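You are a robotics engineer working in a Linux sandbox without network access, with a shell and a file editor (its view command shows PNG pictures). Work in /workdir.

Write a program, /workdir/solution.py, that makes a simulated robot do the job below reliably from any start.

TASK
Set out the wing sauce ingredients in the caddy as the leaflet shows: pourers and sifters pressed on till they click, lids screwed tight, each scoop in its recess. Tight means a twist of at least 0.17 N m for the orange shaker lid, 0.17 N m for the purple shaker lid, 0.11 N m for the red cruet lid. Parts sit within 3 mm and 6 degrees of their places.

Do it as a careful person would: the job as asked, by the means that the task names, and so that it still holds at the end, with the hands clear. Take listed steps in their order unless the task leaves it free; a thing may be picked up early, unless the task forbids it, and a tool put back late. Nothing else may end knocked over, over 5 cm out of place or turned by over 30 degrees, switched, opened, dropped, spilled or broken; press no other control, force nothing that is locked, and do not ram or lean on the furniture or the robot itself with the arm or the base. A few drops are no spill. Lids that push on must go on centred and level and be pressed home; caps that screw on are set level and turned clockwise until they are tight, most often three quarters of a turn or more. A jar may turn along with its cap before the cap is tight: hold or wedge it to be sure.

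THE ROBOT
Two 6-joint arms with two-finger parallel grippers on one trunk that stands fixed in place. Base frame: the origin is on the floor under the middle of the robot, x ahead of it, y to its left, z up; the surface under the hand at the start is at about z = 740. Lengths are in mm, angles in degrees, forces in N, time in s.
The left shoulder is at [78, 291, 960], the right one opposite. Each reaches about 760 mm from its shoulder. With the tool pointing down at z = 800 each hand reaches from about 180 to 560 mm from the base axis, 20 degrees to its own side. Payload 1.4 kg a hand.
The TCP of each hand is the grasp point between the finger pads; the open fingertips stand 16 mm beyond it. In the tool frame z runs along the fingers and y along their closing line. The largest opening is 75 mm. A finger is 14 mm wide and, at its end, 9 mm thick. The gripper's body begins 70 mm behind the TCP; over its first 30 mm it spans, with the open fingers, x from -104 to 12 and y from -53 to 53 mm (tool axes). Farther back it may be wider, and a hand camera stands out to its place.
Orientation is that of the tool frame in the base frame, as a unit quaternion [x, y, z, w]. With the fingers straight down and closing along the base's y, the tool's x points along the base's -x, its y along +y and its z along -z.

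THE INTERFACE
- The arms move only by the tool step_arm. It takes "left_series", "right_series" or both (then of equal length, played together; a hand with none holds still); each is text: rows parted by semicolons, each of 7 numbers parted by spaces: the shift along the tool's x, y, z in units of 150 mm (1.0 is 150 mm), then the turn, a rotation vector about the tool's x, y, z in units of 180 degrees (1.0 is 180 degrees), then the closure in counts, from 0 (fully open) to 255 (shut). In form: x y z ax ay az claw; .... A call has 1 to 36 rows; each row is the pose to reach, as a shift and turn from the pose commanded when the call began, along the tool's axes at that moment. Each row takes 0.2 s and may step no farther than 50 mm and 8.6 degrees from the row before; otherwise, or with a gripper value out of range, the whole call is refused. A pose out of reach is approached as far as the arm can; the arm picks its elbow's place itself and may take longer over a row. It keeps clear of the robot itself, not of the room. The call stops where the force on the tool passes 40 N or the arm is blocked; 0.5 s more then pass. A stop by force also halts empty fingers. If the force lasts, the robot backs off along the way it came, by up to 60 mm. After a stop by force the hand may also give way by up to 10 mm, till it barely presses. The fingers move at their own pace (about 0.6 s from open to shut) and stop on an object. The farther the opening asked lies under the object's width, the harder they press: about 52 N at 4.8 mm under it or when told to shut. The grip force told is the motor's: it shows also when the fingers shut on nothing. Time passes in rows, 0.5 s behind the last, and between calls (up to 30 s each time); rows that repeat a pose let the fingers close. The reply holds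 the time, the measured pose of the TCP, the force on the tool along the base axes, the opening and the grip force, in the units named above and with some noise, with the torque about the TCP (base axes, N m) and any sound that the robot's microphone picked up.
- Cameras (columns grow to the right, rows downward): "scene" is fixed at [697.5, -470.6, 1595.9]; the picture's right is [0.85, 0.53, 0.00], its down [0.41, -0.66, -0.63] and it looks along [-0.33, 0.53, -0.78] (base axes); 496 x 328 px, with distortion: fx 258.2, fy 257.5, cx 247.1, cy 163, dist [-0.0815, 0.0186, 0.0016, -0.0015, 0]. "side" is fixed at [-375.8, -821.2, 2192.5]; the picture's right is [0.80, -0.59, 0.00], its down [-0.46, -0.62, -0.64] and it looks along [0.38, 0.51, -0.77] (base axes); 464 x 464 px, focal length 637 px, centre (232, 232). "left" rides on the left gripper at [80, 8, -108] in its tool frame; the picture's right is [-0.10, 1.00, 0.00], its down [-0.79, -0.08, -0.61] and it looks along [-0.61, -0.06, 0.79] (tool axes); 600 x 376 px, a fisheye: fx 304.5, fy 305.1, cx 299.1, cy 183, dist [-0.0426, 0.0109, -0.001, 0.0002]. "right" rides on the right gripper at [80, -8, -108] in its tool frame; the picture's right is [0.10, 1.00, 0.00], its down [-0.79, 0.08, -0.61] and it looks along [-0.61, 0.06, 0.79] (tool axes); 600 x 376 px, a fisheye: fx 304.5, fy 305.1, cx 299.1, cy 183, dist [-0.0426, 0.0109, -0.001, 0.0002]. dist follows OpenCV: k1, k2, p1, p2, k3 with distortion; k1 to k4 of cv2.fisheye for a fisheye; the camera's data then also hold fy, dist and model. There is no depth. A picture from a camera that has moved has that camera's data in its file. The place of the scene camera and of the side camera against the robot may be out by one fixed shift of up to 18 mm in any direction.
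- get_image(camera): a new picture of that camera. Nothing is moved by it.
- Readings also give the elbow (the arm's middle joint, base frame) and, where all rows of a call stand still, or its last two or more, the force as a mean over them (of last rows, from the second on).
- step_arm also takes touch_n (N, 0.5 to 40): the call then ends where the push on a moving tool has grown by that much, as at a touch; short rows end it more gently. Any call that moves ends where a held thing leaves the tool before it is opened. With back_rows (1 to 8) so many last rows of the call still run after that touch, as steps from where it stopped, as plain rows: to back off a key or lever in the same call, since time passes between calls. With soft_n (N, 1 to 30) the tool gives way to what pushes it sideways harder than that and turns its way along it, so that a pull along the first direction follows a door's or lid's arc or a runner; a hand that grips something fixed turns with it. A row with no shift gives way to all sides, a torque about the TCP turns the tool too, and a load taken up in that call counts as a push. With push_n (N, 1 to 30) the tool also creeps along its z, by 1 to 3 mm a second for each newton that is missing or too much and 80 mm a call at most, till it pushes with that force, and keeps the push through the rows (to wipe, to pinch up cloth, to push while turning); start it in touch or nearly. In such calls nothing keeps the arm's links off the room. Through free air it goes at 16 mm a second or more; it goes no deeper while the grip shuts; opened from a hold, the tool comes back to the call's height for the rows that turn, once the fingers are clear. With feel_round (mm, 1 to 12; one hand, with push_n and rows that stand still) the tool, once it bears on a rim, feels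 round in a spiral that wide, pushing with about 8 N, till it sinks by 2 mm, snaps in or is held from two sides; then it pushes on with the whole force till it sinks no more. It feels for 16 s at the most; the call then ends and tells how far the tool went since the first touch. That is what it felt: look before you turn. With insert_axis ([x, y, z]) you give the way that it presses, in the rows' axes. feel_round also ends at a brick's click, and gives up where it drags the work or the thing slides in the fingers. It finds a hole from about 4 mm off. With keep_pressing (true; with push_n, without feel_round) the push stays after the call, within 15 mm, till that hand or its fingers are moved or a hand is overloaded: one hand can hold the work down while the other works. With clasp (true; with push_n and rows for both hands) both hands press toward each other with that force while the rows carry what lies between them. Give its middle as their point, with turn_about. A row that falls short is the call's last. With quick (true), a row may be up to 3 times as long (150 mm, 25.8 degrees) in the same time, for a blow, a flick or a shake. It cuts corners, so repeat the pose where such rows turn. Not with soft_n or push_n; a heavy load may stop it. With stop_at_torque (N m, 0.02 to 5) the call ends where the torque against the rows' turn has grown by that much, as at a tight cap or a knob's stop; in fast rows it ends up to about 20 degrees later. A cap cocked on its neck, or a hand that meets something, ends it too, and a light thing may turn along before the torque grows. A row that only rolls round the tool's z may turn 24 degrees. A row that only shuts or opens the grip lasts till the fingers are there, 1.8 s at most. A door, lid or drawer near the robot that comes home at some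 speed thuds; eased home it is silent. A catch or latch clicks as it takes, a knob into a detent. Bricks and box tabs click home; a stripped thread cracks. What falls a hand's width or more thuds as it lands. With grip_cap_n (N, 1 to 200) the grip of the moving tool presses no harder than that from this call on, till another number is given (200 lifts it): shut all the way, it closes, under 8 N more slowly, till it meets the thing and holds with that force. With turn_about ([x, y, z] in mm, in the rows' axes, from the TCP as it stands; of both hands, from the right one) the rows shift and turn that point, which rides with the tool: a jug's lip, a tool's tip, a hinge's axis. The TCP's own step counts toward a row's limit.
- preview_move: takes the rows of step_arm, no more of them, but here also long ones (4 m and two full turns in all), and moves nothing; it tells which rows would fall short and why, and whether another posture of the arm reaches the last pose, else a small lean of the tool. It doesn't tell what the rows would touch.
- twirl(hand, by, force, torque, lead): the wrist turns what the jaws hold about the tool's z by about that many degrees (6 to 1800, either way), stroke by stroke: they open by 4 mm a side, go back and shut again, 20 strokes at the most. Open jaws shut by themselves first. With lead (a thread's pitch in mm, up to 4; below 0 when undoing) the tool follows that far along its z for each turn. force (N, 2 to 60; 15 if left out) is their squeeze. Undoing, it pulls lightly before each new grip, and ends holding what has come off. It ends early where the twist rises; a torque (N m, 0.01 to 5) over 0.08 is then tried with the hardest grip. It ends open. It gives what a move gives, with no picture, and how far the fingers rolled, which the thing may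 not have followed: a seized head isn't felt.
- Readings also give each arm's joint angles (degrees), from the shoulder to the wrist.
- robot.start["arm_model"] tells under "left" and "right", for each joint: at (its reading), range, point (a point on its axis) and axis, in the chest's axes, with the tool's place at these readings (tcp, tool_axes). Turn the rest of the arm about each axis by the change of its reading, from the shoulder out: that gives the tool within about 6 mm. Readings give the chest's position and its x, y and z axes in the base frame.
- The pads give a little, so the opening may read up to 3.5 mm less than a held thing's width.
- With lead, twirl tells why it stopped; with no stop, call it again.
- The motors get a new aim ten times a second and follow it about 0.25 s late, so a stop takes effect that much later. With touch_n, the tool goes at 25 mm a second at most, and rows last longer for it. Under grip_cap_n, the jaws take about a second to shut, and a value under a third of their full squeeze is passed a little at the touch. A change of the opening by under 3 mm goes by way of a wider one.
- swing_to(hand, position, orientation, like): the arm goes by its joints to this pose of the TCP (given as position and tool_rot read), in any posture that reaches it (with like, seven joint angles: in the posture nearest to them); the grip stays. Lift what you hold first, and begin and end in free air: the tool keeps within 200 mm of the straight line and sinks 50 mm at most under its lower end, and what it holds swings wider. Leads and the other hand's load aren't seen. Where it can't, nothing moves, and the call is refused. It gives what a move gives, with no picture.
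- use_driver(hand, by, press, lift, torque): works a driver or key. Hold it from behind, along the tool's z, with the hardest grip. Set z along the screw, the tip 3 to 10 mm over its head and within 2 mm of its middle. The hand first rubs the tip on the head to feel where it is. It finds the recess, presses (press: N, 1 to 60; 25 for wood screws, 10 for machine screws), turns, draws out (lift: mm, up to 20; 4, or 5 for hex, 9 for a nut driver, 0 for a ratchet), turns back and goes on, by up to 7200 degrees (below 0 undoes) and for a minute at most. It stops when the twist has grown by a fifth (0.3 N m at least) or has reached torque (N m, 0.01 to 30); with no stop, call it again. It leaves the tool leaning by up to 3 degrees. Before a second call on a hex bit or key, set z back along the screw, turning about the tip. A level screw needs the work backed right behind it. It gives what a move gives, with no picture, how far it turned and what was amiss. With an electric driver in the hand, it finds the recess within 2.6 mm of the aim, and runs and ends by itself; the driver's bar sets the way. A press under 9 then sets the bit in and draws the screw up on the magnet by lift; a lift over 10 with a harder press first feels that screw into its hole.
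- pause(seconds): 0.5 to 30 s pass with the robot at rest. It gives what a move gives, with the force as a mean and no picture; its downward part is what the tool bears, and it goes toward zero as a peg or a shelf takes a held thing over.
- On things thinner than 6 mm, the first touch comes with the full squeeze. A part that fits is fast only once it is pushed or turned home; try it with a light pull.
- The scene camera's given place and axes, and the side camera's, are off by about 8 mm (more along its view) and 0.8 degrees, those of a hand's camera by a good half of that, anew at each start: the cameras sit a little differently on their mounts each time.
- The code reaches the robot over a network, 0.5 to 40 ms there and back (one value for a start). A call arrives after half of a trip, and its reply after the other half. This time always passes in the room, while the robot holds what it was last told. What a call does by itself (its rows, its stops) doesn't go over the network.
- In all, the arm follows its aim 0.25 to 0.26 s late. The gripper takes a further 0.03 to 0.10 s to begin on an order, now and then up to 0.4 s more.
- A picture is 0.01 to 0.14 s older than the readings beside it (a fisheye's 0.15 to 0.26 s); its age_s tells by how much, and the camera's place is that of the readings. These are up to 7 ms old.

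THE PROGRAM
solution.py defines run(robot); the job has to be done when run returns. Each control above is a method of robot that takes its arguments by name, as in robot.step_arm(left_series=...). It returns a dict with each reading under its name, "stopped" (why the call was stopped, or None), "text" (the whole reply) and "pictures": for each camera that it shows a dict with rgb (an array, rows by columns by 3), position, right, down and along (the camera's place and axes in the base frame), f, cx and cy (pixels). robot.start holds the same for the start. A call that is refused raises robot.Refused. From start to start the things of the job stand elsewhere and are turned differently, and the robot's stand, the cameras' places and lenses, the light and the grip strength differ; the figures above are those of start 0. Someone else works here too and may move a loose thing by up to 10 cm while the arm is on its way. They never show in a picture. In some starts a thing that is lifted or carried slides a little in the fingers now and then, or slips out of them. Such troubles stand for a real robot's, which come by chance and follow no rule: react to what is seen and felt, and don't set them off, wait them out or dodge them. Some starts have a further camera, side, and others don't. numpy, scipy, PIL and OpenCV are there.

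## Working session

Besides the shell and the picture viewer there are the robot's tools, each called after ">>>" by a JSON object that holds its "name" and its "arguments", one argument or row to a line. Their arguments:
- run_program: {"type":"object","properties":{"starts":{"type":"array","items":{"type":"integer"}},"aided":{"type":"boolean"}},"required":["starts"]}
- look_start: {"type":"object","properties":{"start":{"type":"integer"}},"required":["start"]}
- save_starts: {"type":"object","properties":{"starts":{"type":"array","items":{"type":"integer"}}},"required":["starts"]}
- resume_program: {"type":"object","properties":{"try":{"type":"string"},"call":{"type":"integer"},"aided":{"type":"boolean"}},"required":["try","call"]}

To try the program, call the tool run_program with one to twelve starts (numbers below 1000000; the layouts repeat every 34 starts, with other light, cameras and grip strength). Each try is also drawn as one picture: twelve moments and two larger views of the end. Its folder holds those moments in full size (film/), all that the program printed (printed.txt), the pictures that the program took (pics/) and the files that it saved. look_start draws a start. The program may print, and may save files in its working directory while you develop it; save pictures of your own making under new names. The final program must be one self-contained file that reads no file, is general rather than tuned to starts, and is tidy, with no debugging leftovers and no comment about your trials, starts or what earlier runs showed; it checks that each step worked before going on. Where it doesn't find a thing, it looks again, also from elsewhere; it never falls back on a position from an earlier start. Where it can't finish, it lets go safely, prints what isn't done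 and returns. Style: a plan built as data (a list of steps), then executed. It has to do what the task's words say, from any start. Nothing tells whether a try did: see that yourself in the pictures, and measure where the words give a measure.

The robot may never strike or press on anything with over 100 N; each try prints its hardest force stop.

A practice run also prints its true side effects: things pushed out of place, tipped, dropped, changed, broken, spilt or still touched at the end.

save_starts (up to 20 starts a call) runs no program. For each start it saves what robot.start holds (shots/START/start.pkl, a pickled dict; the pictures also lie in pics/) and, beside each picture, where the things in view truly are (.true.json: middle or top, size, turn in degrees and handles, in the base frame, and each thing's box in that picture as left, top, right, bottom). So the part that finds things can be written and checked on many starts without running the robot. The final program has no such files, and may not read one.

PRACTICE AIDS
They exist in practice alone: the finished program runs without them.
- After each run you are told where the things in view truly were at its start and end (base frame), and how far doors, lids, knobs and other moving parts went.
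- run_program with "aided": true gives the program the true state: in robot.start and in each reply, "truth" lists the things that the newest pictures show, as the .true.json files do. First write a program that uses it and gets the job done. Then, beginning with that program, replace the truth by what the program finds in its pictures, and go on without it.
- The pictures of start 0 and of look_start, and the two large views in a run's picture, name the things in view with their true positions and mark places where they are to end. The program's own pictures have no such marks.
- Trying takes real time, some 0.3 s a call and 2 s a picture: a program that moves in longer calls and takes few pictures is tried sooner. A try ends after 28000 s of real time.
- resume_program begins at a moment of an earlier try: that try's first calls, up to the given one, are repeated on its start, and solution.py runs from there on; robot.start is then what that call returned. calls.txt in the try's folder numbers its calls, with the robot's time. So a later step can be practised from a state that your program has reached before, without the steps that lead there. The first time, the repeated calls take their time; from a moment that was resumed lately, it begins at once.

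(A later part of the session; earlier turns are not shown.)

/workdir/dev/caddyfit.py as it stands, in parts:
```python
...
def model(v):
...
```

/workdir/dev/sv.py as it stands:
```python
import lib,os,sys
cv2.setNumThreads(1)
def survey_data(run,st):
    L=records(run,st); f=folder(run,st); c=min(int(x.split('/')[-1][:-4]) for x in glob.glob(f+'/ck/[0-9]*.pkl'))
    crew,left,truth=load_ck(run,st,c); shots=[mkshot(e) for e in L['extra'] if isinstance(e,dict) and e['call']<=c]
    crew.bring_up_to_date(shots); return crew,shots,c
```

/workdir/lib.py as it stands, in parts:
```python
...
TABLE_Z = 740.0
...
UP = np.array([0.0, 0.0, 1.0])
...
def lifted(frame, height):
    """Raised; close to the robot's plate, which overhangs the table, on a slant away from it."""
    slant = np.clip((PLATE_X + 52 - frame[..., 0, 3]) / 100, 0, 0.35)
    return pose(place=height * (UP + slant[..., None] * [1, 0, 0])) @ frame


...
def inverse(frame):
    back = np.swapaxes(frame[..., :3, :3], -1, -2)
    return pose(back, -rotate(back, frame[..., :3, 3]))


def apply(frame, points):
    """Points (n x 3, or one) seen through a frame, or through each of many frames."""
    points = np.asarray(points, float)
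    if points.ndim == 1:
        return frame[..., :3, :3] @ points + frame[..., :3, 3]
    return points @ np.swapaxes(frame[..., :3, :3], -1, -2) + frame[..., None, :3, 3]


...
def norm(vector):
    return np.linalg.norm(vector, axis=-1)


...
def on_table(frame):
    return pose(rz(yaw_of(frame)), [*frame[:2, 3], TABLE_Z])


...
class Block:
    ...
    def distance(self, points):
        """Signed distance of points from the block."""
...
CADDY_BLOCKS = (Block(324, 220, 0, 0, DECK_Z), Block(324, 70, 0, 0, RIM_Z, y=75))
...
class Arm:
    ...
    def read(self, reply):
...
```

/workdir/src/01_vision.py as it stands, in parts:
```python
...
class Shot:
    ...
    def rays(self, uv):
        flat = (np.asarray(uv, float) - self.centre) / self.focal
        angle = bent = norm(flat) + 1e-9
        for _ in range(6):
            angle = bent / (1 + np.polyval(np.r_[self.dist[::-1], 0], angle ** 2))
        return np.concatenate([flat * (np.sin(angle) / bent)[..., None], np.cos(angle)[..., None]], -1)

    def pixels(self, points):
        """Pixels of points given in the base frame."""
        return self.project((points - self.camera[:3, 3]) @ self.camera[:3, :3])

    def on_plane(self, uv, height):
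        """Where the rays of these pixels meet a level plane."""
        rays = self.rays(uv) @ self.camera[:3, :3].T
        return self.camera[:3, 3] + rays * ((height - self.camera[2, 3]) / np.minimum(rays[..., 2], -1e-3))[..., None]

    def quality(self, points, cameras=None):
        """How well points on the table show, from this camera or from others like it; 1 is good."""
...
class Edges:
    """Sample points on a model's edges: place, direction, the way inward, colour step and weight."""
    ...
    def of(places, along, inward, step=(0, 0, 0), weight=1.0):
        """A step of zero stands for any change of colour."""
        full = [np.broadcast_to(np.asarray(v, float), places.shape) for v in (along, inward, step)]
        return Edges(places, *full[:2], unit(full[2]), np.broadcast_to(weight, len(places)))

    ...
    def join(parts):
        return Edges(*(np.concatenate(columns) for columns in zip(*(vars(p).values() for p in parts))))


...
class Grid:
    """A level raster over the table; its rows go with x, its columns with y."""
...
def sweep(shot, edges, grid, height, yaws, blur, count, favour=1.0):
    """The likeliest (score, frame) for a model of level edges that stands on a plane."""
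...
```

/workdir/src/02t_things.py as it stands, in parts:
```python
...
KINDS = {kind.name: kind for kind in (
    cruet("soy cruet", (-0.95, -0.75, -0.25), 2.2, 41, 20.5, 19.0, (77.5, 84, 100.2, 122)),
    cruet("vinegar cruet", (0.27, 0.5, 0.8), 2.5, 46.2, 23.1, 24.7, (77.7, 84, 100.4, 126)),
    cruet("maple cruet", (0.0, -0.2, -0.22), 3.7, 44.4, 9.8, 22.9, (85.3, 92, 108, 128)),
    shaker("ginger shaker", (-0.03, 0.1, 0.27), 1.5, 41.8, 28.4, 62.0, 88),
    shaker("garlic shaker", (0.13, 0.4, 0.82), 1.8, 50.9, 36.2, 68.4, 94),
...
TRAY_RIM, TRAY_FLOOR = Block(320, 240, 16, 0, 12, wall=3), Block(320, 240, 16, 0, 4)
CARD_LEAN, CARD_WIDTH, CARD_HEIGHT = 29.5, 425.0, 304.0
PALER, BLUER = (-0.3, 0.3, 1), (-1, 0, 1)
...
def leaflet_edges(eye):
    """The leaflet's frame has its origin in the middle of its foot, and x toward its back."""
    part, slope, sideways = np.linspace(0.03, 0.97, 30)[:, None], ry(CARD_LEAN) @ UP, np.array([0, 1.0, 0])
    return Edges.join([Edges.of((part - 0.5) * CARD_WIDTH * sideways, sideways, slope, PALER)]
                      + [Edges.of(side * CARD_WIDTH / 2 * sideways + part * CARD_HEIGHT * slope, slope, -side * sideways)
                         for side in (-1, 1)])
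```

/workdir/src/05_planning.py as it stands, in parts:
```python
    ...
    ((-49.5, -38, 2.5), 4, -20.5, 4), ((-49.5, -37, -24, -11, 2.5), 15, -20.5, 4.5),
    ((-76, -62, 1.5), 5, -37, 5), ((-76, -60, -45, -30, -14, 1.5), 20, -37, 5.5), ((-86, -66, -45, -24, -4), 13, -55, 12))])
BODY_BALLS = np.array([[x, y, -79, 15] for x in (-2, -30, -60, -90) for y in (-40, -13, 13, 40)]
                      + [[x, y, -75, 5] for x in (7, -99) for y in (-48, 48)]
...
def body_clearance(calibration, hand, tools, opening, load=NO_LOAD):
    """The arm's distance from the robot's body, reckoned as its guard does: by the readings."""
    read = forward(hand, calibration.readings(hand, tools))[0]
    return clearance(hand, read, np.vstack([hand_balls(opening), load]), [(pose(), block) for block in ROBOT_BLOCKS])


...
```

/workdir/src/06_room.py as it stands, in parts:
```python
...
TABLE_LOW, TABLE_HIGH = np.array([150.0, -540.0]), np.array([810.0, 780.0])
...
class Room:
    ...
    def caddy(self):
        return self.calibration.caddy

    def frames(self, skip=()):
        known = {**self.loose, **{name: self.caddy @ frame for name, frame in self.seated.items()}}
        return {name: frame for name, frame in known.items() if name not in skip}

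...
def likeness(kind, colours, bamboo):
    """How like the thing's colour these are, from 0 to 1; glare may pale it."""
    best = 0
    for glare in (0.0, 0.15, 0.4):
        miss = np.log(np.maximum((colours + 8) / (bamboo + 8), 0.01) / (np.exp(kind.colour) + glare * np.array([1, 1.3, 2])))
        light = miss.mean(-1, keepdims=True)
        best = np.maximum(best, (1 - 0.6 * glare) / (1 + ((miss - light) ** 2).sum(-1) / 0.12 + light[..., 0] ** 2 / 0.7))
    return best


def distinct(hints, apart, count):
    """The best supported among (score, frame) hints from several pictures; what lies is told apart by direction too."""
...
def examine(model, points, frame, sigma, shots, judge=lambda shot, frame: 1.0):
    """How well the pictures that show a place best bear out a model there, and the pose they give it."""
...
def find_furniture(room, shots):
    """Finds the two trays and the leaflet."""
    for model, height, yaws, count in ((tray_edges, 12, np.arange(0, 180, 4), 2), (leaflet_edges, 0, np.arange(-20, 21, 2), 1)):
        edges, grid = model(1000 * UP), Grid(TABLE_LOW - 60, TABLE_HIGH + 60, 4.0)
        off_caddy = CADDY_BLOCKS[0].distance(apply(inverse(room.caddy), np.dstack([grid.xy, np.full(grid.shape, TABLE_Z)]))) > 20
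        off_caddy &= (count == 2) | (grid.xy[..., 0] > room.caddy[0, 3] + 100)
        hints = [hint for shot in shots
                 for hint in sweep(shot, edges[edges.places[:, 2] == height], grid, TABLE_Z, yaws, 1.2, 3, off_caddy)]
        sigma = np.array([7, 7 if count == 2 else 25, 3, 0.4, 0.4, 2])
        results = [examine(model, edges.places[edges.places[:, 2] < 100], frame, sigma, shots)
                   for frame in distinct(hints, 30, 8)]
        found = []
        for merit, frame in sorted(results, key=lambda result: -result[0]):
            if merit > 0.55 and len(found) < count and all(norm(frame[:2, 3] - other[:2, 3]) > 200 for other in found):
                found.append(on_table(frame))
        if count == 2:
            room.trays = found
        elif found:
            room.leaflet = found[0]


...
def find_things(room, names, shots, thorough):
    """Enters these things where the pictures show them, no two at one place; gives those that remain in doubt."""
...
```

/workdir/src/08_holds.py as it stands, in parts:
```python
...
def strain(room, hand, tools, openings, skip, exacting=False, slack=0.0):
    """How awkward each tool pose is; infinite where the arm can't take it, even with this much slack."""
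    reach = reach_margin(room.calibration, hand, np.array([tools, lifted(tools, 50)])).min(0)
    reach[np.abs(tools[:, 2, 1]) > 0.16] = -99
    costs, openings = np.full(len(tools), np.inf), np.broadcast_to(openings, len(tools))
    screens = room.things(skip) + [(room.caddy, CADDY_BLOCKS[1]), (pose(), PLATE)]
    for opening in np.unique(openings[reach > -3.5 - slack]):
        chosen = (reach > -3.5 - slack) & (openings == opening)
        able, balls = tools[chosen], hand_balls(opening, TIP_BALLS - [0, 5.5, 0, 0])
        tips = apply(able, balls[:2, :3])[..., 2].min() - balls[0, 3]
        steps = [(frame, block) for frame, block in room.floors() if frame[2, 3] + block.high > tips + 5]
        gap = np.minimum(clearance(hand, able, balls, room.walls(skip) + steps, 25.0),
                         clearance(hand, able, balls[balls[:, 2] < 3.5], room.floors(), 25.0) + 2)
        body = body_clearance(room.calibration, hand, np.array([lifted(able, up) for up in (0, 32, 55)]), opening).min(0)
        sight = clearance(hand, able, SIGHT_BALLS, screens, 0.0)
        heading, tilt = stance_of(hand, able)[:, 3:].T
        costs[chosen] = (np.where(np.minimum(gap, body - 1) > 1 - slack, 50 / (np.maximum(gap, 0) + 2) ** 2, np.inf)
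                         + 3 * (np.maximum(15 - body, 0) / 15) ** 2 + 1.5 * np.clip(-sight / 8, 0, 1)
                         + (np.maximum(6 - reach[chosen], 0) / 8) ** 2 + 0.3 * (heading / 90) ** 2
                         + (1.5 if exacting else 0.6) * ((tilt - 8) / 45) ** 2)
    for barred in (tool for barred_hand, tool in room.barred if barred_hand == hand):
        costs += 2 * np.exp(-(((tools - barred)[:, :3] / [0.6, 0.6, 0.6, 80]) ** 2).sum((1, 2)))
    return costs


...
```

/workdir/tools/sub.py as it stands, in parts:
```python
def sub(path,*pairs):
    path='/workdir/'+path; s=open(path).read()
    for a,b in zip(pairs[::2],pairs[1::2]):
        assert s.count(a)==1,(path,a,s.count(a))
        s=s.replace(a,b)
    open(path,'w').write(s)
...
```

```bash
cd /workdir && cat src/01_vision.py src/02_shapes.py
```

```text
# ---------------------------------------------------------------------------- pictures


def sample(image, uv, mode=cv2.INTER_LINEAR):
    """Image values at the pixel places uv (... x 2); zero outside."""
    flat = np.asarray(uv, np.float32).reshape(-1, 2)
    count = len(flat)
    flat = np.concatenate([flat, np.zeros((-count % 1024 or 1024 * (count == 0), 2), np.float32)])
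    values = cv2.remap(image, flat.reshape(-1, 1024, 2), None, mode)
    return values.reshape((-1,) + image.shape[2:])[:count].reshape(np.shape(uv)[:-1] + image.shape[2:])


class Shot:
    """One picture of a hand's fisheye camera."""

    def __init__(self, picture, hand, opening=75.0):
        self.hand, self.opening = hand, opening
        self.rgb = picture["rgb"].astype(np.float32)
        self.focal = np.array([picture["f"], picture["fy"]])
        self.centre = np.array([picture["cx"], picture["cy"]])
        self.dist = np.array(picture["dist"], float)
        axes = Rotation.from_matrix(np.array([picture[k] for k in ("right", "down", "along")], float).T)
        self.camera = pose(axes.as_matrix(), picture["position"])
        self.joints = joints_for(hand, self.camera @ inverse(nominal_mount(hand)))
        rows, columns = np.indices(self.rgb.shape[:2])
        self.lit = np.hypot(columns - self.centre[0], rows - self.centre[1]) < 1.02 * self.focal[0]
        self.lit[:2] = self.lit[-2:] = self.lit[:, :2] = self.lit[:, -2:] = False
        self.clear = self.lit.astype(np.uint8)

    def project(self, points):
        """Pixels of points given in the camera's frame."""
        radius = np.hypot(points[..., 0], points[..., 1]) + 1e-9
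        angle = np.arctan2(radius, points[..., 2])
        bent = angle * (1 + np.polyval(np.r_[self.dist[::-1], 0], np.minimum(angle, 1.6) ** 2))
        return points[..., :2] * (bent / radius)[..., None] * self.focal + self.centre

    def rays(self, uv):
        flat = (np.asarray(uv, float) - self.centre) / self.focal
        angle = bent = norm(flat) + 1e-9
        for _ in range(6):
            angle = bent / (1 + np.polyval(np.r_[self.dist[::-1], 0], angle ** 2))
        return np.concatenate([flat * (np.sin(angle) / bent)[..., None], np.cos(angle)[..., None]], -1)

    def pixels(self, points):
        """Pixels of points given in the base frame."""
        return self.project((points - self.camera[:3, 3]) @ self.camera[:3, :3])

    def on_plane(self, uv, height):
        """Where the rays of these pixels meet a level plane."""
        rays = self.rays(uv) @ self.camera[:3, :3].T
        return self.camera[:3, 3] + rays * ((height - self.camera[2, 3]) / np.minimum(rays[..., 2], -1e-3))[..., None]

    def quality(self, points, cameras=None):
        """How well points on the table show, from this camera or from others like it; 1 is good."""
        cameras = self.camera if cameras is None else cameras
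        seen = apply(inverse(cameras), points)
        clear = sample(cv2.erode(self.clear, np.ones((25, 25), np.uint8)), self.project(seen), cv2.INTER_NEAREST)
        back, above = points[:, 0] - cameras[..., 0, 3, None], cameras[..., 2, 3, None] - points[:, 2]
        past_plate = back * (PLATE_Z - points[:, 2]) < (points[:, 0] - PLATE_X) * above
        return 300.0 * clear * past_plate * above / norm(seen) ** 2


@lru_cache(maxsize=6)
def slopes(shot, blur):
    """Colour gradients along columns and rows, as parts of the local brightness."""
    soft = cv2.GaussianBlur(shot.rgb, (0, 0), blur)
    level = cv2.GaussianBlur(cv2.transform(shot.rgb, np.full((3, 3), 1 / 3)), (0, 0), blur + 1) + 25
    return [cv2.Sobel(soft, cv2.CV_32F, dx, 1 - dx, scale=(blur + 0.6) / 8) / level for dx in (1, 0)]


@dataclass
class Edges:
    """Sample points on a model's edges: place, direction, the way inward, colour step and weight."""
    places: np.ndarray
    along: np.ndarray
    inward: np.ndarray
    step: np.ndarray
    weight: np.ndarray

    def __getitem__(self, chosen):
        return Edges(*(column[chosen] for column in vars(self).values()))

    def __len__(self):
        return len(self.places)

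    @staticmethod
    def of(places, along, inward, step=(0, 0, 0), weight=1.0):
        """A step of zero stands for any change of colour."""
        full = [np.broadcast_to(np.asarray(v, float), places.shape) for v in (along, inward, step)]
        return Edges(places, *full[:2], unit(full[2]), np.broadcast_to(weight, len(places)))

    @staticmethod
    def join(parts):
        return Edges(*(np.concatenate(columns) for columns in zip(*(vars(p).values() for p in parts))))


@dataclass
class Fit:
    """A model's pose in the camera's frame and how well the picture bears it out."""
    frame: np.ndarray
    information: np.ndarray
    support: float
    seen: float
    surprise: float


def edge_pixels(shot, edges, frame):
    """Pixels of the edge points, their inward normals and how they move with the model's twist."""
    uv = shot.project(apply(frame, edges.places))
    tangent = shot.project(apply(frame, edges.places + 0.01 * edges.along)) - uv
    inward = shot.project(apply(frame, edges.places + 0.01 * edges.inward)) - uv
    normal = unit(tangent[:, ::-1] * [1, -1])
    normal *= np.where((normal * inward).sum(1) < 0, -1, 1)[:, None]
    moved = shot.project(apply(frame @ from_twist(0.01 * np.eye(6)), edges.places))
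    return uv, normal, (moved - uv).transpose(1, 2, 0) / 0.01


def edge_strength(shot, blur, uv, normal, step):
    """How strongly the picture shows each edge (last but one axis of uv) at these pixels."""
    by_column, by_row = (sample(slope, uv) for slope in slopes(shot, blur))
    nx, ny = normal[:, :1].astype(np.float32), normal[:, 1:].astype(np.float32)
    across, along = by_column * nx + by_row * ny, by_row * nx - by_column * ny
    size = np.sqrt(np.einsum("...k,...k->...", across, across))
    strength = np.where(step.any(1), np.einsum("...nk,nk->...n", across, step.astype(np.float32)), size)
    return np.maximum(strength - 0.5 * np.sqrt(np.einsum("...k,...k->...", along, along)), 0)


def nearest_edges(shot, uv, normal, step, reach):
    """Offsets along the normals to the best edge within reach, and the strengths there."""
    offsets = np.arange(-reach - 0.5, reach + 0.51, 0.5)
    strength = edge_strength(shot, 0.7, uv + offsets[:, None, None] * normal, normal, step)
    before, here, after = strength[:-2], strength[1:-1], strength[2:]
    peak = (here >= before) & (here > after)
    merit = peak * here / (here + EDGE_STRENGTH) * np.exp(-0.7 * (offsets[1:-1, None] / reach) ** 2)
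    best, index = merit.argmax(0), np.arange(len(uv))
    found = merit[best, index] > 0
    offsets = offsets[1:-1][best]
    low, middle, high = edge_strength(shot, 0.7, uv + (offsets + [[-1], [0], [1]])[..., None] * normal, normal, step)
    fine = np.clip(0.5 * (low - high) / np.minimum(low - 2 * middle + high, -1e-6), -0.5, 0.5)
    return offsets + fine, here[best, index] * found


EDGE_STRENGTH = 0.06


def search(shot, edges, frame, root, rng):
    """The twist, within the spread whose root is given, that lays the edges best on the picture's."""
    edges = edges[::1 + len(edges) // 160]
    uv, normal, motion = edge_pixels(shot, edges, frame)
    motion = (motion @ root).astype(np.float32)
    across = np.einsum("nd,ndk->nk", normal, motion)
    if np.sqrt((across ** 2).sum(1).mean()) < 0.7:
        return np.zeros(6)
    mean, spread, best = np.zeros(6), 1.2 * np.eye(6), np.zeros(6)
    for count in (1500, 700, 500, 400, 300):
        pixels = np.sqrt(((across @ spread) ** 2).sum(1).mean())
        blur = 0.7 if pixels < 3 else 1.5 if pixels < 9 else 2.5
        tries = np.vstack([best, mean + rng.standard_normal((count, 6)) @ spread.T]).astype(np.float32)
        at = (tries @ motion.reshape(-1, 6).T).reshape(len(tries), -1, 2) + uv.astype(np.float32)
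        strength = edge_strength(shot, blur, at, normal, edges.step)
        shown = np.where(sample(shot.clear, at, cv2.INTER_NEAREST), strength / (strength + EDGE_STRENGTH), 0.25)
        merit = shown @ edges.weight / edges.weight.sum() - 0.004 * (tries ** 2).sum(1)
        order = np.argsort(-merit)[:count // 25]
        best, mean = tries[order[0]], tries[order[:6]].mean(0)
        spread = np.linalg.cholesky(np.cov(tries[order].T) + 0.1 * spread @ spread.T)
        if pixels < 0.8:
            break
    return root @ best


def locate(shot, model, frame, sigma, hidden=None):
    """Fits a model, expected at frame (camera's frame) within sigma, to the edges in a picture.

    sigma holds six deviations (shift and turn in the model's axes) or their covariance. model
    gives its edges as seen from an eye; hidden tells which points (camera's frame) are covered.
    """
    covariance = np.diag(np.square(sigma)) if np.ndim(sigma) == 1 else sigma
    prior, root, expected = np.linalg.inv(covariance), np.linalg.cholesky(covariance), frame

    def in_view(at):
        edges = model(inverse(at)[:3, 3])
        points = apply(at, edges.places)
        clear = sample(shot.clear, shot.project(points), cv2.INTER_NEAREST) > 0
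        if hidden is not None:
            clear &= ~hidden(points)
        return edges[clear], edges.weight[clear].sum() / max(edges.weight.sum(), 1e-9)

    for stage, reach in enumerate((None, 2.5, 2.0, 1.5, 1.5)):
        edges, seen = in_view(frame)
        if len(edges) < 10:
            return Fit(expected, np.zeros((6, 6)), 0.0, 0.0, 0.0)
        if reach is None:
            frame = frame @ from_twist(search(shot, edges, frame, root, np.random.default_rng(stage)))
            continue
        uv, normal, motion = edge_pixels(shot, edges, frame)
        slope = np.einsum("nd,ndk->nk", normal, motion)
        offset, strength = nearest_edges(shot, uv, normal, edges.step, reach)
        trust = strength / (strength + EDGE_STRENGTH)
        away, change = twist(inverse(expected) @ frame), np.zeros(6)
        for scale in (reach / 2, 0.7, 0.5, 0.5):
            weight = 2.0 * edges.weight * trust ** 2 / (1 + ((offset - slope @ change) / scale) ** 2)
            information = slope.T @ (slope * weight[:, None])
            change = np.linalg.solve(information + prior, slope.T @ (weight * offset) - prior @ away)
        frame = frame @ from_twist(change)
    agrees = np.minimum(2 * trust, 1) * np.exp(-0.5 * ((offset - slope @ change) / 0.8) ** 2)
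    away = twist(inverse(expected) @ frame)
    return Fit(frame, information, float(agrees @ edges.weight / edges.weight.sum()), float(seen),
               float(np.sqrt(away @ prior @ away)))


class Grid:
    """A level raster over the table; its rows go with x, its columns with y."""

    def __init__(self, low, high, pitch):
        self.low, self.pitch = np.array(low, float), pitch
        self.shape = tuple(next_fast_len(int(size)) * 4 for size in np.ceil((high - self.low) / pitch / 4))
        self.xy = self.low + pitch * np.stack(np.indices(self.shape), -1)

    def view(self, shot, height):
        """The picture as it lies on the plane at this height, and where it shows that plane."""
        coarse = self.xy[::4, ::4] + 1.5 * self.pitch
        uv = shot.pixels(np.concatenate([coarse, np.full(coarse.shape[:2] + (1,), height)], -1))
        uv = cv2.resize(uv.astype(np.float32), self.shape[::-1])
        return cv2.remap(shot.rgb, uv, None, cv2.INTER_LINEAR), cv2.remap(shot.clear, uv, None, cv2.INTER_NEAREST)

    def peaks(self, score, apart, count):
        """Cells of the highest scores, each the best within some distance."""
        size = 2 * int(apart / self.pitch) + 1
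        cells = np.argwhere((score >= cv2.dilate(score, np.ones((size, size), np.uint8))) & (score > 0))
        return [tuple(cell) for cell in cells[np.argsort(-score[tuple(cells.T)])[:count]]]


def edge_field(colours, clear, blur):
    """Edges as complex numbers: twice their direction, and a size that saturates."""
    soft, total = cv2.GaussianBlur(colours, (0, 0), 0.7), np.ones((1, 3))
    level = cv2.GaussianBlur(cv2.transform(colours, total / 3), (0, 0), 2) + 25
    down, across = cv2.Sobel(soft, cv2.CV_32F, 0, 1), cv2.Sobel(soft, cv2.CV_32F, 1, 0)
    real, imaginary = cv2.transform(down * down - across * across, total), cv2.transform(2 * down * across, total)
    scale = cv2.erode(clear, np.ones((5, 5), np.uint8)) / (np.hypot(real, imaginary) + (8 * EDGE_STRENGTH * level) ** 2)
    return cv2.GaussianBlur(real * scale, (0, 0), blur) + 1j * cv2.GaussianBlur(imaginary * scale, (0, 0), blur)


def sweep(shot, edges, grid, height, yaws, blur, count, favour=1.0):
    """The likeliest (score, frame) for a model of level edges that stands on a plane."""
    levels = np.unique(edges.places[:, 2])
    spectra = [fft2(edge_field(*grid.view(shot, height + level), blur)) for level in levels]
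    scores = []
    for yaw in yaws:
        cells = np.round(edges.places @ rz(yaw).T / grid.pitch).astype(int)[:, :2] % grid.shape
        inward = edges.inward @ rz(yaw).T
        phase, total = edges.weight * (inward[:, 0] + 1j * inward[:, 1]) ** 2, 0
        for level, spectrum in zip(levels, spectra):
            pattern, chosen = np.zeros(grid.shape, np.complex64), edges.places[:, 2] == level
            np.add.at(pattern, tuple(cells[chosen].T), phase[chosen])
            total = total + spectrum * fft2(pattern).conj()
        scores.append(ifft2(total).real / edges.weight.sum())
    score, turned = np.max(scores, 0) * favour, np.argmax(scores, 0)
    return [(score[cell], pose(rz(yaws[turned[cell]]), np.r_[grid.xy[cell], height]))
            for cell in grid.peaks(score, 12, count)]
# ---------------------------------------------------------------------------- shapes


@dataclass(frozen=True)
class Block:
    """An upright prism with rounded corners; its foot is narrower all round by taper. With a wall, it is hollow."""
    width: float
    depth: float
    corner: float
    low: float
    high: float
    x: float = 0.0
    y: float = 0.0
    taper: float = 0.0
    wall: float = 0.0

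    def distance(self, points):
        """Signed distance of points from the block."""
        height = points[..., 2]
        over_x = np.abs(points[..., 0] - self.x) - self.width / 2 + self.corner
        over_y = np.abs(points[..., 1] - self.y) - self.depth / 2 + self.corner
        side = np.hypot(np.maximum(over_x, 0), np.maximum(over_y, 0)) - self.corner
        side += np.minimum(np.maximum(over_x, over_y), 0)
        if self.taper:
            side += self.taper * np.clip((self.high - height) / (self.high - self.low), 0, 1)
        if self.wall:
            side = np.abs(side + self.wall / 2) - self.wall / 2
        level = np.maximum(self.low - height, height - self.high)
        return np.hypot(np.maximum(side, 0), np.maximum(level, 0)) + np.minimum(np.maximum(side, level), 0)

    def outline(self, count):
        """Points spread evenly round the top face, and their outward normals."""
        a, b = self.width / 2 - self.corner, self.depth / 2 - self.corner
        arc = np.pi / 2 * self.corner + 1e-6
        marks = np.cumsum([0, 2 * b, arc, 2 * a, arc, 2 * b, arc, 2 * a, arc]) + 1e-9 * np.arange(9)
        way = (np.arange(count) + 0.5) / count * marks[-1]
        angle = np.interp(way, marks, np.pi / 2 * np.array([0, 0, 1, 1, 2, 2, 3, 3, 4]))
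        normal = np.stack([np.cos(angle), np.sin(angle), 0 * angle], -1)
        core = np.stack([np.interp(way, marks, a * np.array([1, 1, 1, -1, -1, -1, -1, 1, 1])) + self.x,
                         np.interp(way, marks, b * np.array([-1, 1, 1, 1, 1, -1, -1, -1, -1])) + self.y,
                         np.full(count, self.high)], -1)
        return core + self.corner * normal, normal

    def rim(self, count, step=(0, 0, 0), weight=1.0):
        places, normal = self.outline(count)
        return Edges.of(places, np.cross(UP, normal), -normal, step, weight)

    def foot(self, count, eye, step=(0, 0, 0), weight=1.0):
        """The part of the lower edge that the eye can see."""
        places, normal = self.outline(count)
        places = places - self.taper * normal - (self.high - self.low) * UP
        shown = (self.facing(count, eye) > 0) | (eye[2] < self.low)
        return Edges.of(places, np.cross(UP, normal), -normal, step, weight)[shown]

    def facing(self, count, eye):
        places, normal = self.outline(count)
        return ((eye - places) * (normal - UP * self.taper / (self.high - self.low))).sum(1)

    def limbs(self, count, eye, step=(0, 0, 0), weight=1.0):
        """The upright edges of the silhouette."""
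        places, normal = self.outline(120)
        facing = self.facing(120, eye) > 0
        turning = np.flatnonzero(facing != np.roll(facing, 1))
        down = -self.taper * normal[turning] - (self.high - self.low) * UP
        part = np.linspace(0.12, 0.88, count)[:, None, None]
        return Edges.of((places[turning] + part * down).reshape(-1, 3), np.tile(unit(down), (count, 1)),
                        np.tile(-normal[turning], (count, 1)), step, weight)

    def crosses(self, eye, points, margin=0.0, beyond=False):
        """Whether the block lies between the eye and each point (or on the ray behind it)."""
        way = points - eye
        rise = np.where(np.abs(way[:, 2]) < 1e-6, 1e-6, way[:, 2])
        ends = (np.array([[self.low - margin], [self.high + margin]]) - eye[2]) / rise
        near, far = np.clip(np.sort(ends, 0), *((1, 3) if beyond else (0, 1)))
        part = near + np.linspace(0.02, 0.98, 10)[:, None] * (far - near)
        return (far > near) & (self.distance(eye + part[..., None] * way).min(0) < margin)


def disc(diameter, low, high, **more):
    return Block(diameter, diameter, diameter / 2, low, high, **more)


def square(side, corner, low, high, **more):
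    return Block(side, side, corner, low, high, **more)


# The caddy's frame: origin under its middle, x along the row of wells, y toward the wells.
DECK_Z, RIM_Z, STEP_Y, WELL_Y, LABEL_Y, BOWL_Y, FOOT_Y = 18.0, 33.8, 40.0, 74.2, 31.3, -1.8, -95.8
COLUMNS = (-125.9, -63.9, -2.9, 63.1, 129.1)
CADDY_BLOCKS = (Block(324, 220, 0, 0, DECK_Z), Block(324, 70, 0, 0, RIM_Z, y=75))
WELLS = tuple(square(side, corner, 0, RIM_Z, x=x, y=WELL_Y) for x, side, corner in
              zip(COLUMNS, (43.6, 48.7, 43.9, 52.7, 46.8), (21.8, 24.35, 7, 7, 7)))
LABELS = tuple(Block(56.6, 13.8, 0, 0, DECK_Z, x=x, y=LABEL_Y) for x in COLUMNS)
LABEL_STEPS = ((-1, -0.3, 0.5), (-1, -0.2, 0), (-0.5, -1, -0.5), (-1, -0.9, 0.3), (-0.5, -1, -0.5))
RECESSES = tuple(disc(size, 0, DECK_Z, x=x, y=y) for x, bowl in zip(COLUMNS[1:], (33.4, 24.5, 29.2, 40.8))
                 for size, y in ((bowl, BOWL_Y), (12.0, FOOT_Y)))
DARKER = (-1, -1, -0.6)


def caddy_edges(eye):
    parts = [label.rim(28, step) for label, step in zip(LABELS, LABEL_STEPS)]
    parts += [well.rim(28, DARKER) for well in WELLS]
    parts += [recess.rim(18 if recess.width > 20 else 10, DARKER) for recess in RECESSES]
    deck = CADDY_BLOCKS[0].rim(90, weight=0.5)
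    parts += [deck[deck.places[:, 1] < STEP_Y], CADDY_BLOCKS[1].rim(70, weight=0.5)]
    edges = Edges.join(parts)
    return edges[(edges.places[:, 2] > DECK_Z) | ~CADDY_BLOCKS[1].crosses(eye, edges.places, 0.7)]


# A finger's outline in the tool's frame, y counted outward from its pad.
FINGER_FRONT = np.array([[6.5, 2.3, 15.45], [7.05, 6.45, -10.7], [7.5, 23.15, -52.45]])
FINGER_BACK = np.array([[-7.0, 0, 15.5], [-17.7, 0, 3.3], [-52.9, 1.7, -40.0]])
FINGER_ROOT = np.array([[9, 0, -62], [9, 25, -62], [-70, 0, -62], [-70, 25, -62], [-20, 23, -48]])


def on_finger(points, side, opening):
    return (points + [-0.5, opening / 2, -3.4]) * [1, side, 1]


def finger_edges(opening):
    parts = []
    for side in (-1, 1):
        front, back = on_finger(FINGER_FRONT, side, opening), on_finger(FINGER_BACK, side, opening)
        for line, count, inward in ((front[:2], 12, -side), (front[1:], 14, -side), (back[:2], 5, side),
                                    (back[1:], 17, side)):
            places = line[0] + np.linspace(0.1, 0.8 if inward == side else 0.9, count)[:, None] * (line[1] - line[0])
            parts.append(Edges.of(places, unit(line[1] - line[0]), (0, inward, 0), (-1, -1, -1)))
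        tip = on_finger(np.array([[7.0, 0.7, 15.7]]), side, opening)
        parts.append(Edges.of(tip, (0, 1, 0), (0, 0, -1), (-1, -1, -1), 4.0))
    return Edges.join(parts)


def gripper_hulls(opening):
    """Corner points of the convex pieces of the gripper that its camera sees."""
    front, back = FINGER_FRONT, FINGER_BACK
    pieces = [np.vstack([front[:2], back[:2], [[7, 0, 16], [7, 0, -11], [-29, 0, -11]]]),
              np.vstack([front[1:], back[2:], FINGER_ROOT, [[7, 0, -11], [-29, 0, -11]]])]
    hulls = [on_finger(piece, side, opening) for piece in pieces for side in (-1, 1)]
    bar = np.array([[x, y, z] for x in (9, -20) for y in (-40, 25) for z in (-60, -70)])
    body = np.array([[x, y, z] for x in (12, -60) for y in (-54, 54) for z in (-70, -95)])
    return hulls + [on_finger(bar, -1, opening), body]
```

```bash
cd /workdir && cat src/03_calibration.py; sed -n 135,203p src/00_geometry.py; cat dev/x_common.py
```

```text
# ---------------------------------------------------------------------------- calibration

# How the true arm may differ from its readings: (count, deviation) of each kind of error.
ARM_ERRORS = {"base_shift": (3, 5.0), "base_lean": (2, 0.8), "zero": (6, 2.0), "sag": (3, 0.8), "slack": (6, 0.12),
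              "length": (3, 0.7), "lens_shift": (3, 4.0), "lens_turn": (3, 0.35), "drift": (6, 0.07)}
ERROR_SIGMA = np.concatenate([[sigma] * count for count, sigma in ARM_ERRORS.values()])
ERROR_SPLITS = np.cumsum([count for count, _ in ARM_ERRORS.values()])[:-1]


def true_camera(hand, q, play, errors):
    """Where a hand's camera truly is at these joint readings; play is the side each gear lies on."""
    e, side = dict(zip(ARM_ERRORS, np.split(errors, ERROR_SPLITS, -1))), SIDE[hand]
    tool, chain = forward(hand, q)
    elbow, wrist, gripper = (norm((place - chain[..., 0, :])[..., :2])
                             for place in (chain[..., 1, :], chain[..., 2, :], apply(tool, (-44, 0, -110))))
    elbow = elbow * np.sign(q[..., 1])
    levers = np.stack([(gripper + 0.9 * wrist + 1.2 * elbow) / 1000, (gripper + 0.9 * wrist - 1.9 * elbow) / 500,
                       (gripper - wrist) / 100], -1)
    q = q + e["zero"] + e["slack"] * play + e["drift"]
    q[..., 1:4] += e["sag"] * levers
    rot = rx(e["base_lean"][..., 0]) @ ry(e["base_lean"][..., 1]) @ rz(-side * q[..., 0])
    place = shoulder(hand) + e["base_shift"] + rot @ [20.0, 0, 0]
    for k, (angle, link) in enumerate(((q[..., 1], UPPER_ARM), (q[..., 2] - 90, FOREARM), (q[..., 3] - 90, WRIST))):
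        rot = rot @ ry(angle)
        place = place + rot @ link + e["length"][..., k:k + 1] * (rot @ unit(np.array(link)))
    rot = rot @ rx(side * (q[..., 4] - 90)) @ rz(side * q[..., 5])
    return pose(rot @ DOWN, place + rot @ HAND) @ nominal_mount(hand) @ pose(turn(e["lens_turn"]), e["lens_shift"])


class Calibration:
    """A Kalman filter over both arms' errors and the caddy's place, fed by pictures of the caddy."""

    def __init__(self):
        size = len(ERROR_SIGMA)
        self.part = {hand: slice(k * size, (k + 1) * size) for k, hand in enumerate(SIDE)}
        self.sigma = np.r_[ERROR_SIGMA, ERROR_SIGMA, 300.0, 300.0, 90.0]
        self.state, self.covariance = np.zeros(len(self.sigma)), np.diag(self.sigma ** 2)
        self.mount = {hand: nominal_mount(hand) for hand in SIDE}
        self.last = {}

    @staticmethod
    def _caddy(state):
        return pose(rz(state[..., -1]), np.stack([state[..., -3], state[..., -2], TABLE_Z + 0 * state[..., -1]], -1))

    @property
    def caddy(self):
        return self._caddy(self.state)

    def camera(self, hand, q, play):
        return true_camera(hand, q, play, self.state[self.part[hand]])

    def tool(self, hand, q, play):
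        return self.camera(hand, q, play) @ inverse(self.mount[hand])

    def readings(self, hand, tools, guess=None, play=0.0):
        """What the motors read when the tool is truly at these poses; the better the guess, the closer."""
        q = joints_for(hand, tools) if guess is None else guess
        return joints_for(hand, forward(hand, q)[0] @ inverse(self.tool(hand, q, play)) @ tools)

    def travel(self, hand, q):
        """The small errors that no model explains fade and come anew as the arm moves."""
        moved = np.abs(q - self.last.get(hand, q))
        keep = np.exp(-moved / 8 - norm(moved) / 40)
        drift = np.arange(self.part[hand].stop - 6, self.part[hand].stop)
        self.state[drift] *= keep
        self.covariance[drift] *= keep[:, None]
        self.covariance[:, drift] *= keep
        self.covariance[drift, drift] += (1 - keep ** 2) * self.sigma[drift] ** 2 + 0.01 ** 2
        self.last[hand] = q

    def loosen(self, shift_by, turn_by):
        """The caddy may have moved by about this much."""
        self.covariance = self.covariance + np.diag(np.r_[0 * self.sigma[3:], shift_by, shift_by, turn_by] ** 2)

    def _view(self, shot, around):
        """The caddy in the camera's frame at a state, and how its twist goes with the state."""
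        states = around + np.vstack([np.zeros(len(around)), 1e-3 * np.eye(len(around))])
        views = inverse(true_camera(shot.hand, shot.joints, shot.play, states[:, self.part[shot.hand]]))
        views = views @ self._caddy(states)
        return views[0], twist(inverse(views[0]) @ views[1:]).T / 1e-3

    def expect(self, shot):
        self.travel(shot.hand, shot.joints)
        view, slope = self._view(shot, self.state)
        return view, slope @ self.covariance @ slope.T

    def update(self, shot, fit, around=None):
        self.travel(shot.hand, shot.joints)
        around = self.state if around is None else around
        view, slope = self._view(shot, around)
        miss = twist(inverse(view) @ fit.frame) - slope @ (self.state - around)
        noise = 2 * np.linalg.inv(fit.information + 1e-4 * np.eye(6))
        gain = self.covariance @ slope.T @ np.linalg.inv(slope @ self.covariance @ slope.T + noise)
        self.state = self.state + gain @ miss
        self.covariance = self.covariance - gain @ slope @ self.covariance
        self.covariance = (self.covariance + self.covariance.T) / 2

    def start_over(self, sightings):
        """Solves anew from (shot, fit) pairs, however far the arms are out."""
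        caddy = sightings[0][0].camera @ sightings[0][1].frame
        around = np.r_[np.zeros(len(self.sigma) - 3), caddy[:2, 3], yaw_of(caddy)]
        for _ in range(3):
            self.state = np.r_[np.zeros(len(around) - 3), around[-3:]]
            self.covariance, self.last = np.diag(self.sigma ** 2), {}
            for shot, fit in sightings:
                self.update(shot, fit, around)
            around = self.state


def cover_gripper(shot, mount, margin=2.5):
    """Marks the pixels that the hand's own gripper covers."""
    shot.clear = shot.lit.astype(np.uint8)
    part = np.linspace(0, 1, 5)[:, None, None, None]
    for hull in gripper_hulls(shot.opening):
        points = (hull[:, None] + part * (hull[None] - hull[:, None])).reshape(-1, 3)
        corners = cv2.convexHull(np.round(8 * shot.project(apply(inverse(mount), points))).astype(np.int32))
        cv2.fillConvexPoly(shot.clear, corners, 0, shift=3)
        cv2.polylines(shot.clear, [corners], True, 0, int(2 * margin), shift=3)


def find_mount(shots):
    """The camera's true place on the gripper, from the fingers' outlines in some of its pictures."""
    nominal, total, moment = nominal_mount(shots[0].hand), np.zeros((6, 6)), np.zeros(6)
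    sigma = np.array([5, 4, 5, 0.3, 0.3, 0.3])
    shots = [copy(shot) for shot in shots]
    for shot in shots:
        shot.clear = shot.lit.astype(np.uint8)
    fits = [locate(shot, lambda eye: finger_edges(shot.opening), inverse(nominal), sigma) for shot in shots]
    best = max(fit.support for fit in fits)
    for fit in fits:
        if fit.support > best - 0.12:
            total += fit.information
            moment += fit.information @ twist(nominal @ fit.frame)
    return inverse(from_twist(np.linalg.solve(total + 1e-6 * np.eye(6), moment))) @ nominal


def find_caddy(shot, hidden=None):
    """Looks for the caddy anywhere in a picture, even before the arm is calibrated."""
    grid, best = Grid((60, -270), (830, 500), 3.0), None
    edges = caddy_edges(np.array([0, 0, 1000.0]))
    hints = [hint for error in (-44, -22, 0, 22, 44)
             for hint in sweep(shot, edges, grid, TABLE_Z + error, np.arange(0, 360, 4), 1.5, 3)]
    for _, frame in sorted(hints, key=lambda hint: -hint[0])[:6]:
        frame = inverse(shot.camera) @ frame
        ray = unit(inverse(frame)[:3, 3])
        covariance = np.diag(np.square([4, 4, 4, 3, 3, 2.0]))
        covariance[:3, :3] += 15 ** 2 * np.outer(ray, ray)
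        for part in (1, 0.5, 0.2):
            fit = locate(shot, caddy_edges, frame, part * covariance, hidden)
            frame = fit.frame
        if fit.seen > 0.35 and (best is None or fit.support > best.support):
            best = fit
        if best is not None and best.support > 0.72:
            break
    return best if best is not None and best.support > 0.6 else None


def between(start, end, count):
    """Poses on the straight way from start (left out) to end."""
    part = np.arange(1, count + 1)[:, None] / count
    swing = turn_vector(start[:3, :3].T @ end[:3, :3])
    return pose(start[:3, :3] @ turn(part * swing), start[:3, 3] + part * (end[:3, 3] - start[:3, 3]))


# ---------------------------------------------------------------------------- kinematics

SIDE = {"left": 1.0, "right": -1.0}
DOWN = np.diag([-1.0, 1.0, -1.0])
JOINT_LOW = np.array([-148.0, -88.0, 2.0, -88.0, 2.0, -118.0])
JOINT_HIGH = np.array([173.0, 118.0, 175.0, 88.0, 178.0, 118.0])
UPPER_ARM, FOREARM, WRIST, HAND = (0, 0, 264.0), (245.0, 0, 60.0), (0, 0, -74.0), (-44.0, 0, -166.3)


def shoulder(hand):
    return np.array([60.0, 300.0 * SIDE[hand], 960.0])


def forward(hand, q):
    """Tool pose at these joint angles, and the places of shoulder, elbow and both wrist joints."""
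    q, side = np.asarray(q, float), SIDE[hand]
    rot = rz(-side * q[..., 0])
    chain = [shoulder(hand) + rot @ [20.0, 0, 0]]
    for angle, link in ((q[..., 1], UPPER_ARM), (q[..., 2] - 90, FOREARM), (q[..., 3] - 90, WRIST)):
        rot = rot @ ry(angle)
        chain.append(chain[-1] + rot @ link)
    rot = rot @ rx(side * (q[..., 4] - 90)) @ rz(side * q[..., 5])
    return pose(rot @ DOWN, chain[-1] + rot @ HAND), np.stack(chain, -2)


def joints_for(hand, tool):
    """Joint angles of a tool pose with the elbow up; where it is too far, the arm is straight."""
    side = SIDE[hand]
    wrist = apply(tool, HAND) - shoulder(hand)
    pan = np.degrees(np.arctan2(wrist[..., 1], wrist[..., 0]))
    rot = rz(-pan) @ tool[..., :3, :3] @ DOWN
    pitch = np.arctan2(rot[..., 0, 2], rot[..., 2, 2])
    out = np.hypot(wrist[..., 0], wrist[..., 1]) - 20 - WRIST[2] * np.sin(pitch)
    up = wrist[..., 2] - WRIST[2] * np.cos(pitch)
    upper, fore = UPPER_ARM[2], np.hypot(FOREARM[0], FOREARM[2])
    cosine = (out ** 2 + up ** 2 - upper ** 2 - fore ** 2) / (2 * upper * fore)
    bend = np.arccos(np.clip(cosine, -1, 1))
    lift = np.degrees(np.arctan2(out, up) - np.arctan2(fore * np.sin(bend), upper + fore * np.cos(bend)))
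    elbow = np.degrees(bend + np.arctan2(FOREARM[2], FOREARM[0]))
    sideways = -np.degrees(np.arcsin(np.clip(rot[..., 1, 2], -1, 1)))
    roll = np.degrees(np.arctan2(rot[..., 1, 0], rot[..., 1, 1]))
    return np.stack([-side * pan, lift, elbow, np.degrees(pitch) + 180 - lift - elbow,
                     90 + side * sideways, side * roll], -1)


def tool_pose(place, heading, tilt):
    """The tool with a level closing line, its fingers leaning by tilt toward the heading."""
    return pose(rz(heading) @ ry(-np.asarray(tilt, float)) @ DOWN, place)


def bearing(hand, place):
    away = np.asarray(place)[..., :2] - shoulder(hand)[:2]
    return np.degrees(np.arctan2(away[..., 1], away[..., 0]))


def nominal_mount(hand):
    """Where a hand's camera is said to be, in the tool's frame."""
    side = SIDE[hand]
    return pose(rz(5.61 * side) @ ry(-37.74) @ rz(90), (79.7, 7.8 * side, -108.3))

import sys,pickle,types,os,time; sys.path.insert(0,'/workdir/dev')
from rec import Recorder
cv2.setNumThreads(1)
_m=types.ModuleType('solmod'); sys.modules['solmod']=_m
_own=Shot.__module__
def _register():
    for k,v in list(globals().items()):
        if isinstance(v,type) and v.__module__ in(_own,'solmod'): v.__module__='solmod'; setattr(_m,k,v)
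class _P(pickle.Pickler):
    def persistent_id(s,o): return ("step",o.name,o.stage) if isinstance(o,Step) else "robot" if isinstance(o,Recorder) else ('kind',o.name) if isinstance(o,Kind) else ('lens',o.hand) if isinstance(o,Shot) else None
def checkpoint(robot,name,state):
    _register(); os.makedirs('ck',exist_ok=True); n=robot.base+len(robot.log)
    with open(f'ck/{n}.pkl','wb') as f: _P(f).dump((state,robot.truth))
    print('CK',n,name)
def restore(robot,path):
    _register(); first=pickle.load(open(os.path.dirname(path)+'/lens.pkl','rb'))
    class U(pickle.Unpickler):
        def persistent_load(s,p):
            if p=='robot': return robot
            if p[0]=="kind": return KINDS[p[1]]
            if p[0]=="step": return replace(next(x for x in PLAN if x.name==p[1]),stage=p[2])
            S=Shot(first[p[1]],p[1]); cover_gripper(S,nominal_mount(p[1])); return S
    state,truth=U(open(path,'rb')).load(); robot.truth={**truth,**robot.truth}; robot.base=int(os.path.basename(path)[:-4]); robot.first=first; keep_lens(robot); return state
def keep_lens(robot):
    os.makedirs('ck',exist_ok=True); pickle.dump(robot.first or {h:robot.start['pictures'][h] for h in SIDE},open('ck/lens.pkl','wb'))
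_look=Arm.look
def _dev_look(a):
    S=_look(a); r=a.robot; S.call=r.base+len(r.log); os.makedirs('sh',exist_ok=True)
    cv2.imwrite(f'sh/{S.call}.png',S.rgb[...,::-1].astype(np.uint8),[cv2.IMWRITE_PNG_COMPRESSION,1])
    S.rec=dict(call=S.call,tag=r.tag,hand=S.hand,focal=S.focal,centre=S.centre,dist=S.dist,joints=S.joints,play=S.play,opening=S.opening,camera=S.camera,mount=a.calibration.mount[S.hand],fits=[]); r.extra.append(S.rec); return S
Arm.look=_dev_look
```

```bash
cd /workdir && grep -n "\.rays(\|on_plane" src/*.py dev/d.py | cut -c1-140; PYTHONPATH=$PYTHONPATH:/workdir/tools python3 - <<'E'
from sub import sub,between
import re
p='src/01_vision.py'; s=open(p).read()
a=s.index('    def rays(self, uv):'); b=s.index('    def pixels(self, points):'); s=s[:a]+s[b:]
a=s.index('    def on_plane(self'); b=s.index('    def quality(self'); s=s[:a]+s[b:]
s=s.replace('EDGE_STRENGTH = 0.06\n\n\n','').replace('------ pictures\n\n\n','------ pictures\n\nEDGE_STRENGTH = 0.06\n\n\n')
open(p,'w').write(s)
sub('src/02t_things.py','''    return Edges.join([Edges.of((part - 0.5) * CARD_WIDTH * sideways, sideways, slope, PALER)]
                      + [Edges.of(side * CARD_WIDTH / 2 * sideways + part * CARD_HEIGHT * slope, slope, -side * sideways)
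                         for side in (-1, 1)])''','''    foot = Edges.of((part - 0.5) * CARD_WIDTH * sideways, sideways, slope, PALER)
    return Edges.join([foot] + [Edges.of(CARD_WIDTH / 2 * side + part * CARD_HEIGHT * slope, slope, -side)
                                for side in (-sideways, sideways)])''')
sub('src/05_planning.py','''    ((-76, -62, 1.5), 5, -37, 5), ((-76, -60, -45, -30, -14, 1.5), 20, -37, 5.5), ((-86, -66, -45, -24, -4), 13, -55, 12))])''',
'''    ((-76, -62, 1.5), 5, -37, 5), ((-76, -60, -45, -30, -14, 1.5), 20, -37, 5.5),
    ((-86, -66, -45, -24, -4), 13, -55, 12))])''')
sub('src/06_room.py','''    best = 0
    for glare in (0.0, 0.15, 0.4):
        miss = np.log(np.maximum((colours + 8) / (bamboo + 8), 0.01) / (np.exp(kind.colour) + glare * np.array([1, 1.3, 2])))
        light = miss.mean(-1, keepdims=True)
        best = np.maximum(best, (1 - 0.6 * glare) / (1 + ((miss - light) ** 2).sum(-1) / 0.12 + light[..., 0] ** 2 / 0.7))
''','''    best, ratios = 0, np.maximum((colours + 8) / (bamboo + 8), 0.01)
    for glare in (0.0, 0.15, 0.4):
        miss = np.log(ratios / (np.exp(kind.colour) + glare * np.array([1, 1.3, 2])))
        light = miss.mean(-1)
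        hue = norm(miss - light[..., None])
        best = np.maximum(best, (1 - 0.6 * glare) / (1 + hue ** 2 / 0.12 + light ** 2 / 0.7))
''','''    for model, height, yaws, count in ((tray_edges, 12, np.arange(0, 180, 4), 2), (leaflet_edges, 0, np.arange(-20, 21, 2), 1)):
        edges, grid = model(1000 * UP), Grid(TABLE_LOW - 60, TABLE_HIGH + 60, 4.0)
        off_caddy = CADDY_BLOCKS[0].distance(apply(inverse(room.caddy), np.dstack([grid.xy, np.full(grid.shape, TABLE_Z)]))) > 20
        off_caddy &= (count == 2) | (grid.xy[..., 0] > room.caddy[0, 3] + 100)
        hints = [hint for shot in shots
                 for hint in sweep(shot, edges[edges.places[:, 2] == height], grid, TABLE_Z, yaws, 1.2, 3, off_caddy)]
        sigma = np.array([7, 7 if count == 2 else 25, 3, 0.4, 0.4, 2])
        results = [examine(model, edges.places[edges.places[:, 2] < 100], frame, sigma, shots)
                   for frame in distinct(hints, 30, 8)]
        found = []
        for merit, frame in sorted(results, key=lambda result: -result[0]):
            if merit > 0.55 and len(found) < count and all(norm(frame[:2, 3] - other[:2, 3]) > 200 for other in found):
                found.append(on_table(frame))
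        if count == 2:
            room.trays = found
        elif found:
            room.leaflet = found[0]
''','''    grid = Grid(TABLE_LOW - 60, TABLE_HIGH + 60, 4.0)
    cells = np.dstack([grid.xy, np.full(grid.shape, TABLE_Z)])
    off_caddy = CADDY_BLOCKS[0].distance(apply(inverse(room.caddy), cells)) > 20
    beyond = off_caddy & (cells[..., 0] > room.caddy[0, 3] + 100)

    def finds(model, height, yaws, area, leeway):
        edges, found, sigma = model(1000 * UP), [], np.array([7, leeway, 3, 0.4, 0.4, 2])
        hints = [hint for shot in shots
                 for hint in sweep(shot, edges[edges.places[:, 2] == height], grid, TABLE_Z, yaws, 1.2, 3, area)]
        results = [examine(model, edges.places[edges.places[:, 2] < 100], frame, sigma, shots)
                   for frame in distinct(hints, 30, 8)]
        for merit, frame in sorted(results, key=lambda result: -result[0]):
            if merit > 0.55 and all(norm(frame[:2, 3] - other[:2, 3]) > 200 for other in found):
                found.append(on_table(frame))
        return found
    room.trays = finds(tray_edges, TRAY_RIM.high, np.arange(0, 180, 4), off_caddy, 7)[:2]
    room.leaflet = next(iter(finds(leaflet_edges, 0, np.arange(-20, 21, 2), beyond, 25)), room.leaflet)
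''')
sub('src/08_holds.py','''        body = body_clearance(room.calibration, hand, np.array([lifted(able, up) for up in (0, 32, 55)]), opening).min(0)
''','''        rising = np.array([lifted(able, height) for height in (0, 32, 55)])
        body = body_clearance(room.calibration, hand, rising, opening).min(0)
''')
E
python3 build.py; awk 'length>120{print FILENAME":"FNR": "$0}' src/*.py; python3 tools/unused.py
cat > /tmp/s3.py <<'E'
exec(open('/workdir/dev/sv.py').read())
def bench(run,st):
    crew,shots,c=survey_data(run,st); room=crew.room; T=frames(int(st),crew.calibration); room.loose={}
    tr,lf=room.trays,room.leaflet; room.leaflet=None; find_furniture(room,shots)
    print('furn',[min(norm((a-b)[:2,3]) for b in room.trays).round(1) for a in tr],norm((lf-room.leaflet)[:2,3]).round(1))
    t=time.time(); d=find_things(room,list(KINDS),shots,False); t1=time.time()-t
    err=lambda n: 999 if n not in room.loose else norm((room.loose[n]-T[n])[:2,3]) if n in T else 0
    s=f'{run} {st} n{len(shots)} {t1:.0f}s doubt {[(n[:9],round(err(n))) for n in d]} wrong {[(n[:9],round(err(n))) for n in KINDS if err(n)>10 and n not in d]}'
    if d:
        t=time.time(); d=find_things(room,d,shots,True); s+=f' -> {time.time()-t:.0f}s doubt {[(n[:9],round(err(n))) for n in d]} wrong {[(n[:9],round(err(n))) for n in KINDS if err(n)>10 and n not in d]}'
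    print(s,flush=True)
for r,s in [(37,'79'),(37,'52'),(34,'44'),(37,'66')][int(os.environ['K'])::2]: bench(r,s)
E
python3 build.py lib; (K=0 ./py < /tmp/s3.py > /tmp/o0 2>&1 &  K=1 ./py < /tmp/s3.py > /tmp/o1 2>&1; wait); cat /tmp/o0 /tmp/o1
```

```text
src/01_vision.py:48:    def on_plane(self, uv, height):
src/01_vision.py:50:        rays = self.rays(uv) @ self.camera[:3, :3].T
never loaded: ['run']
leaflet_edges ['eye']
undefined: []
furn [np.float64(0.0), np.float64(0.4)] 1.1
37 79 n28 107s doubt [('beige pou', 999)] wrong [] -> 38s doubt [] wrong []
furn [np.float64(0.0), np.float64(2.2)] 0.0
34 44 n23 116s doubt [] wrong []
furn [np.float64(0.0), np.float64(0.0)] 0.0
37 52 n23 96s doubt [('half teas', 2)] wrong [('soy cruet', 12)] -> 82s doubt [('half teas', 2)] wrong [('soy cruet', 12)]
furn [np.float64(0.0), np.float64(0.0)] 0.0
37 66 n21 112s doubt [] wrong []
```

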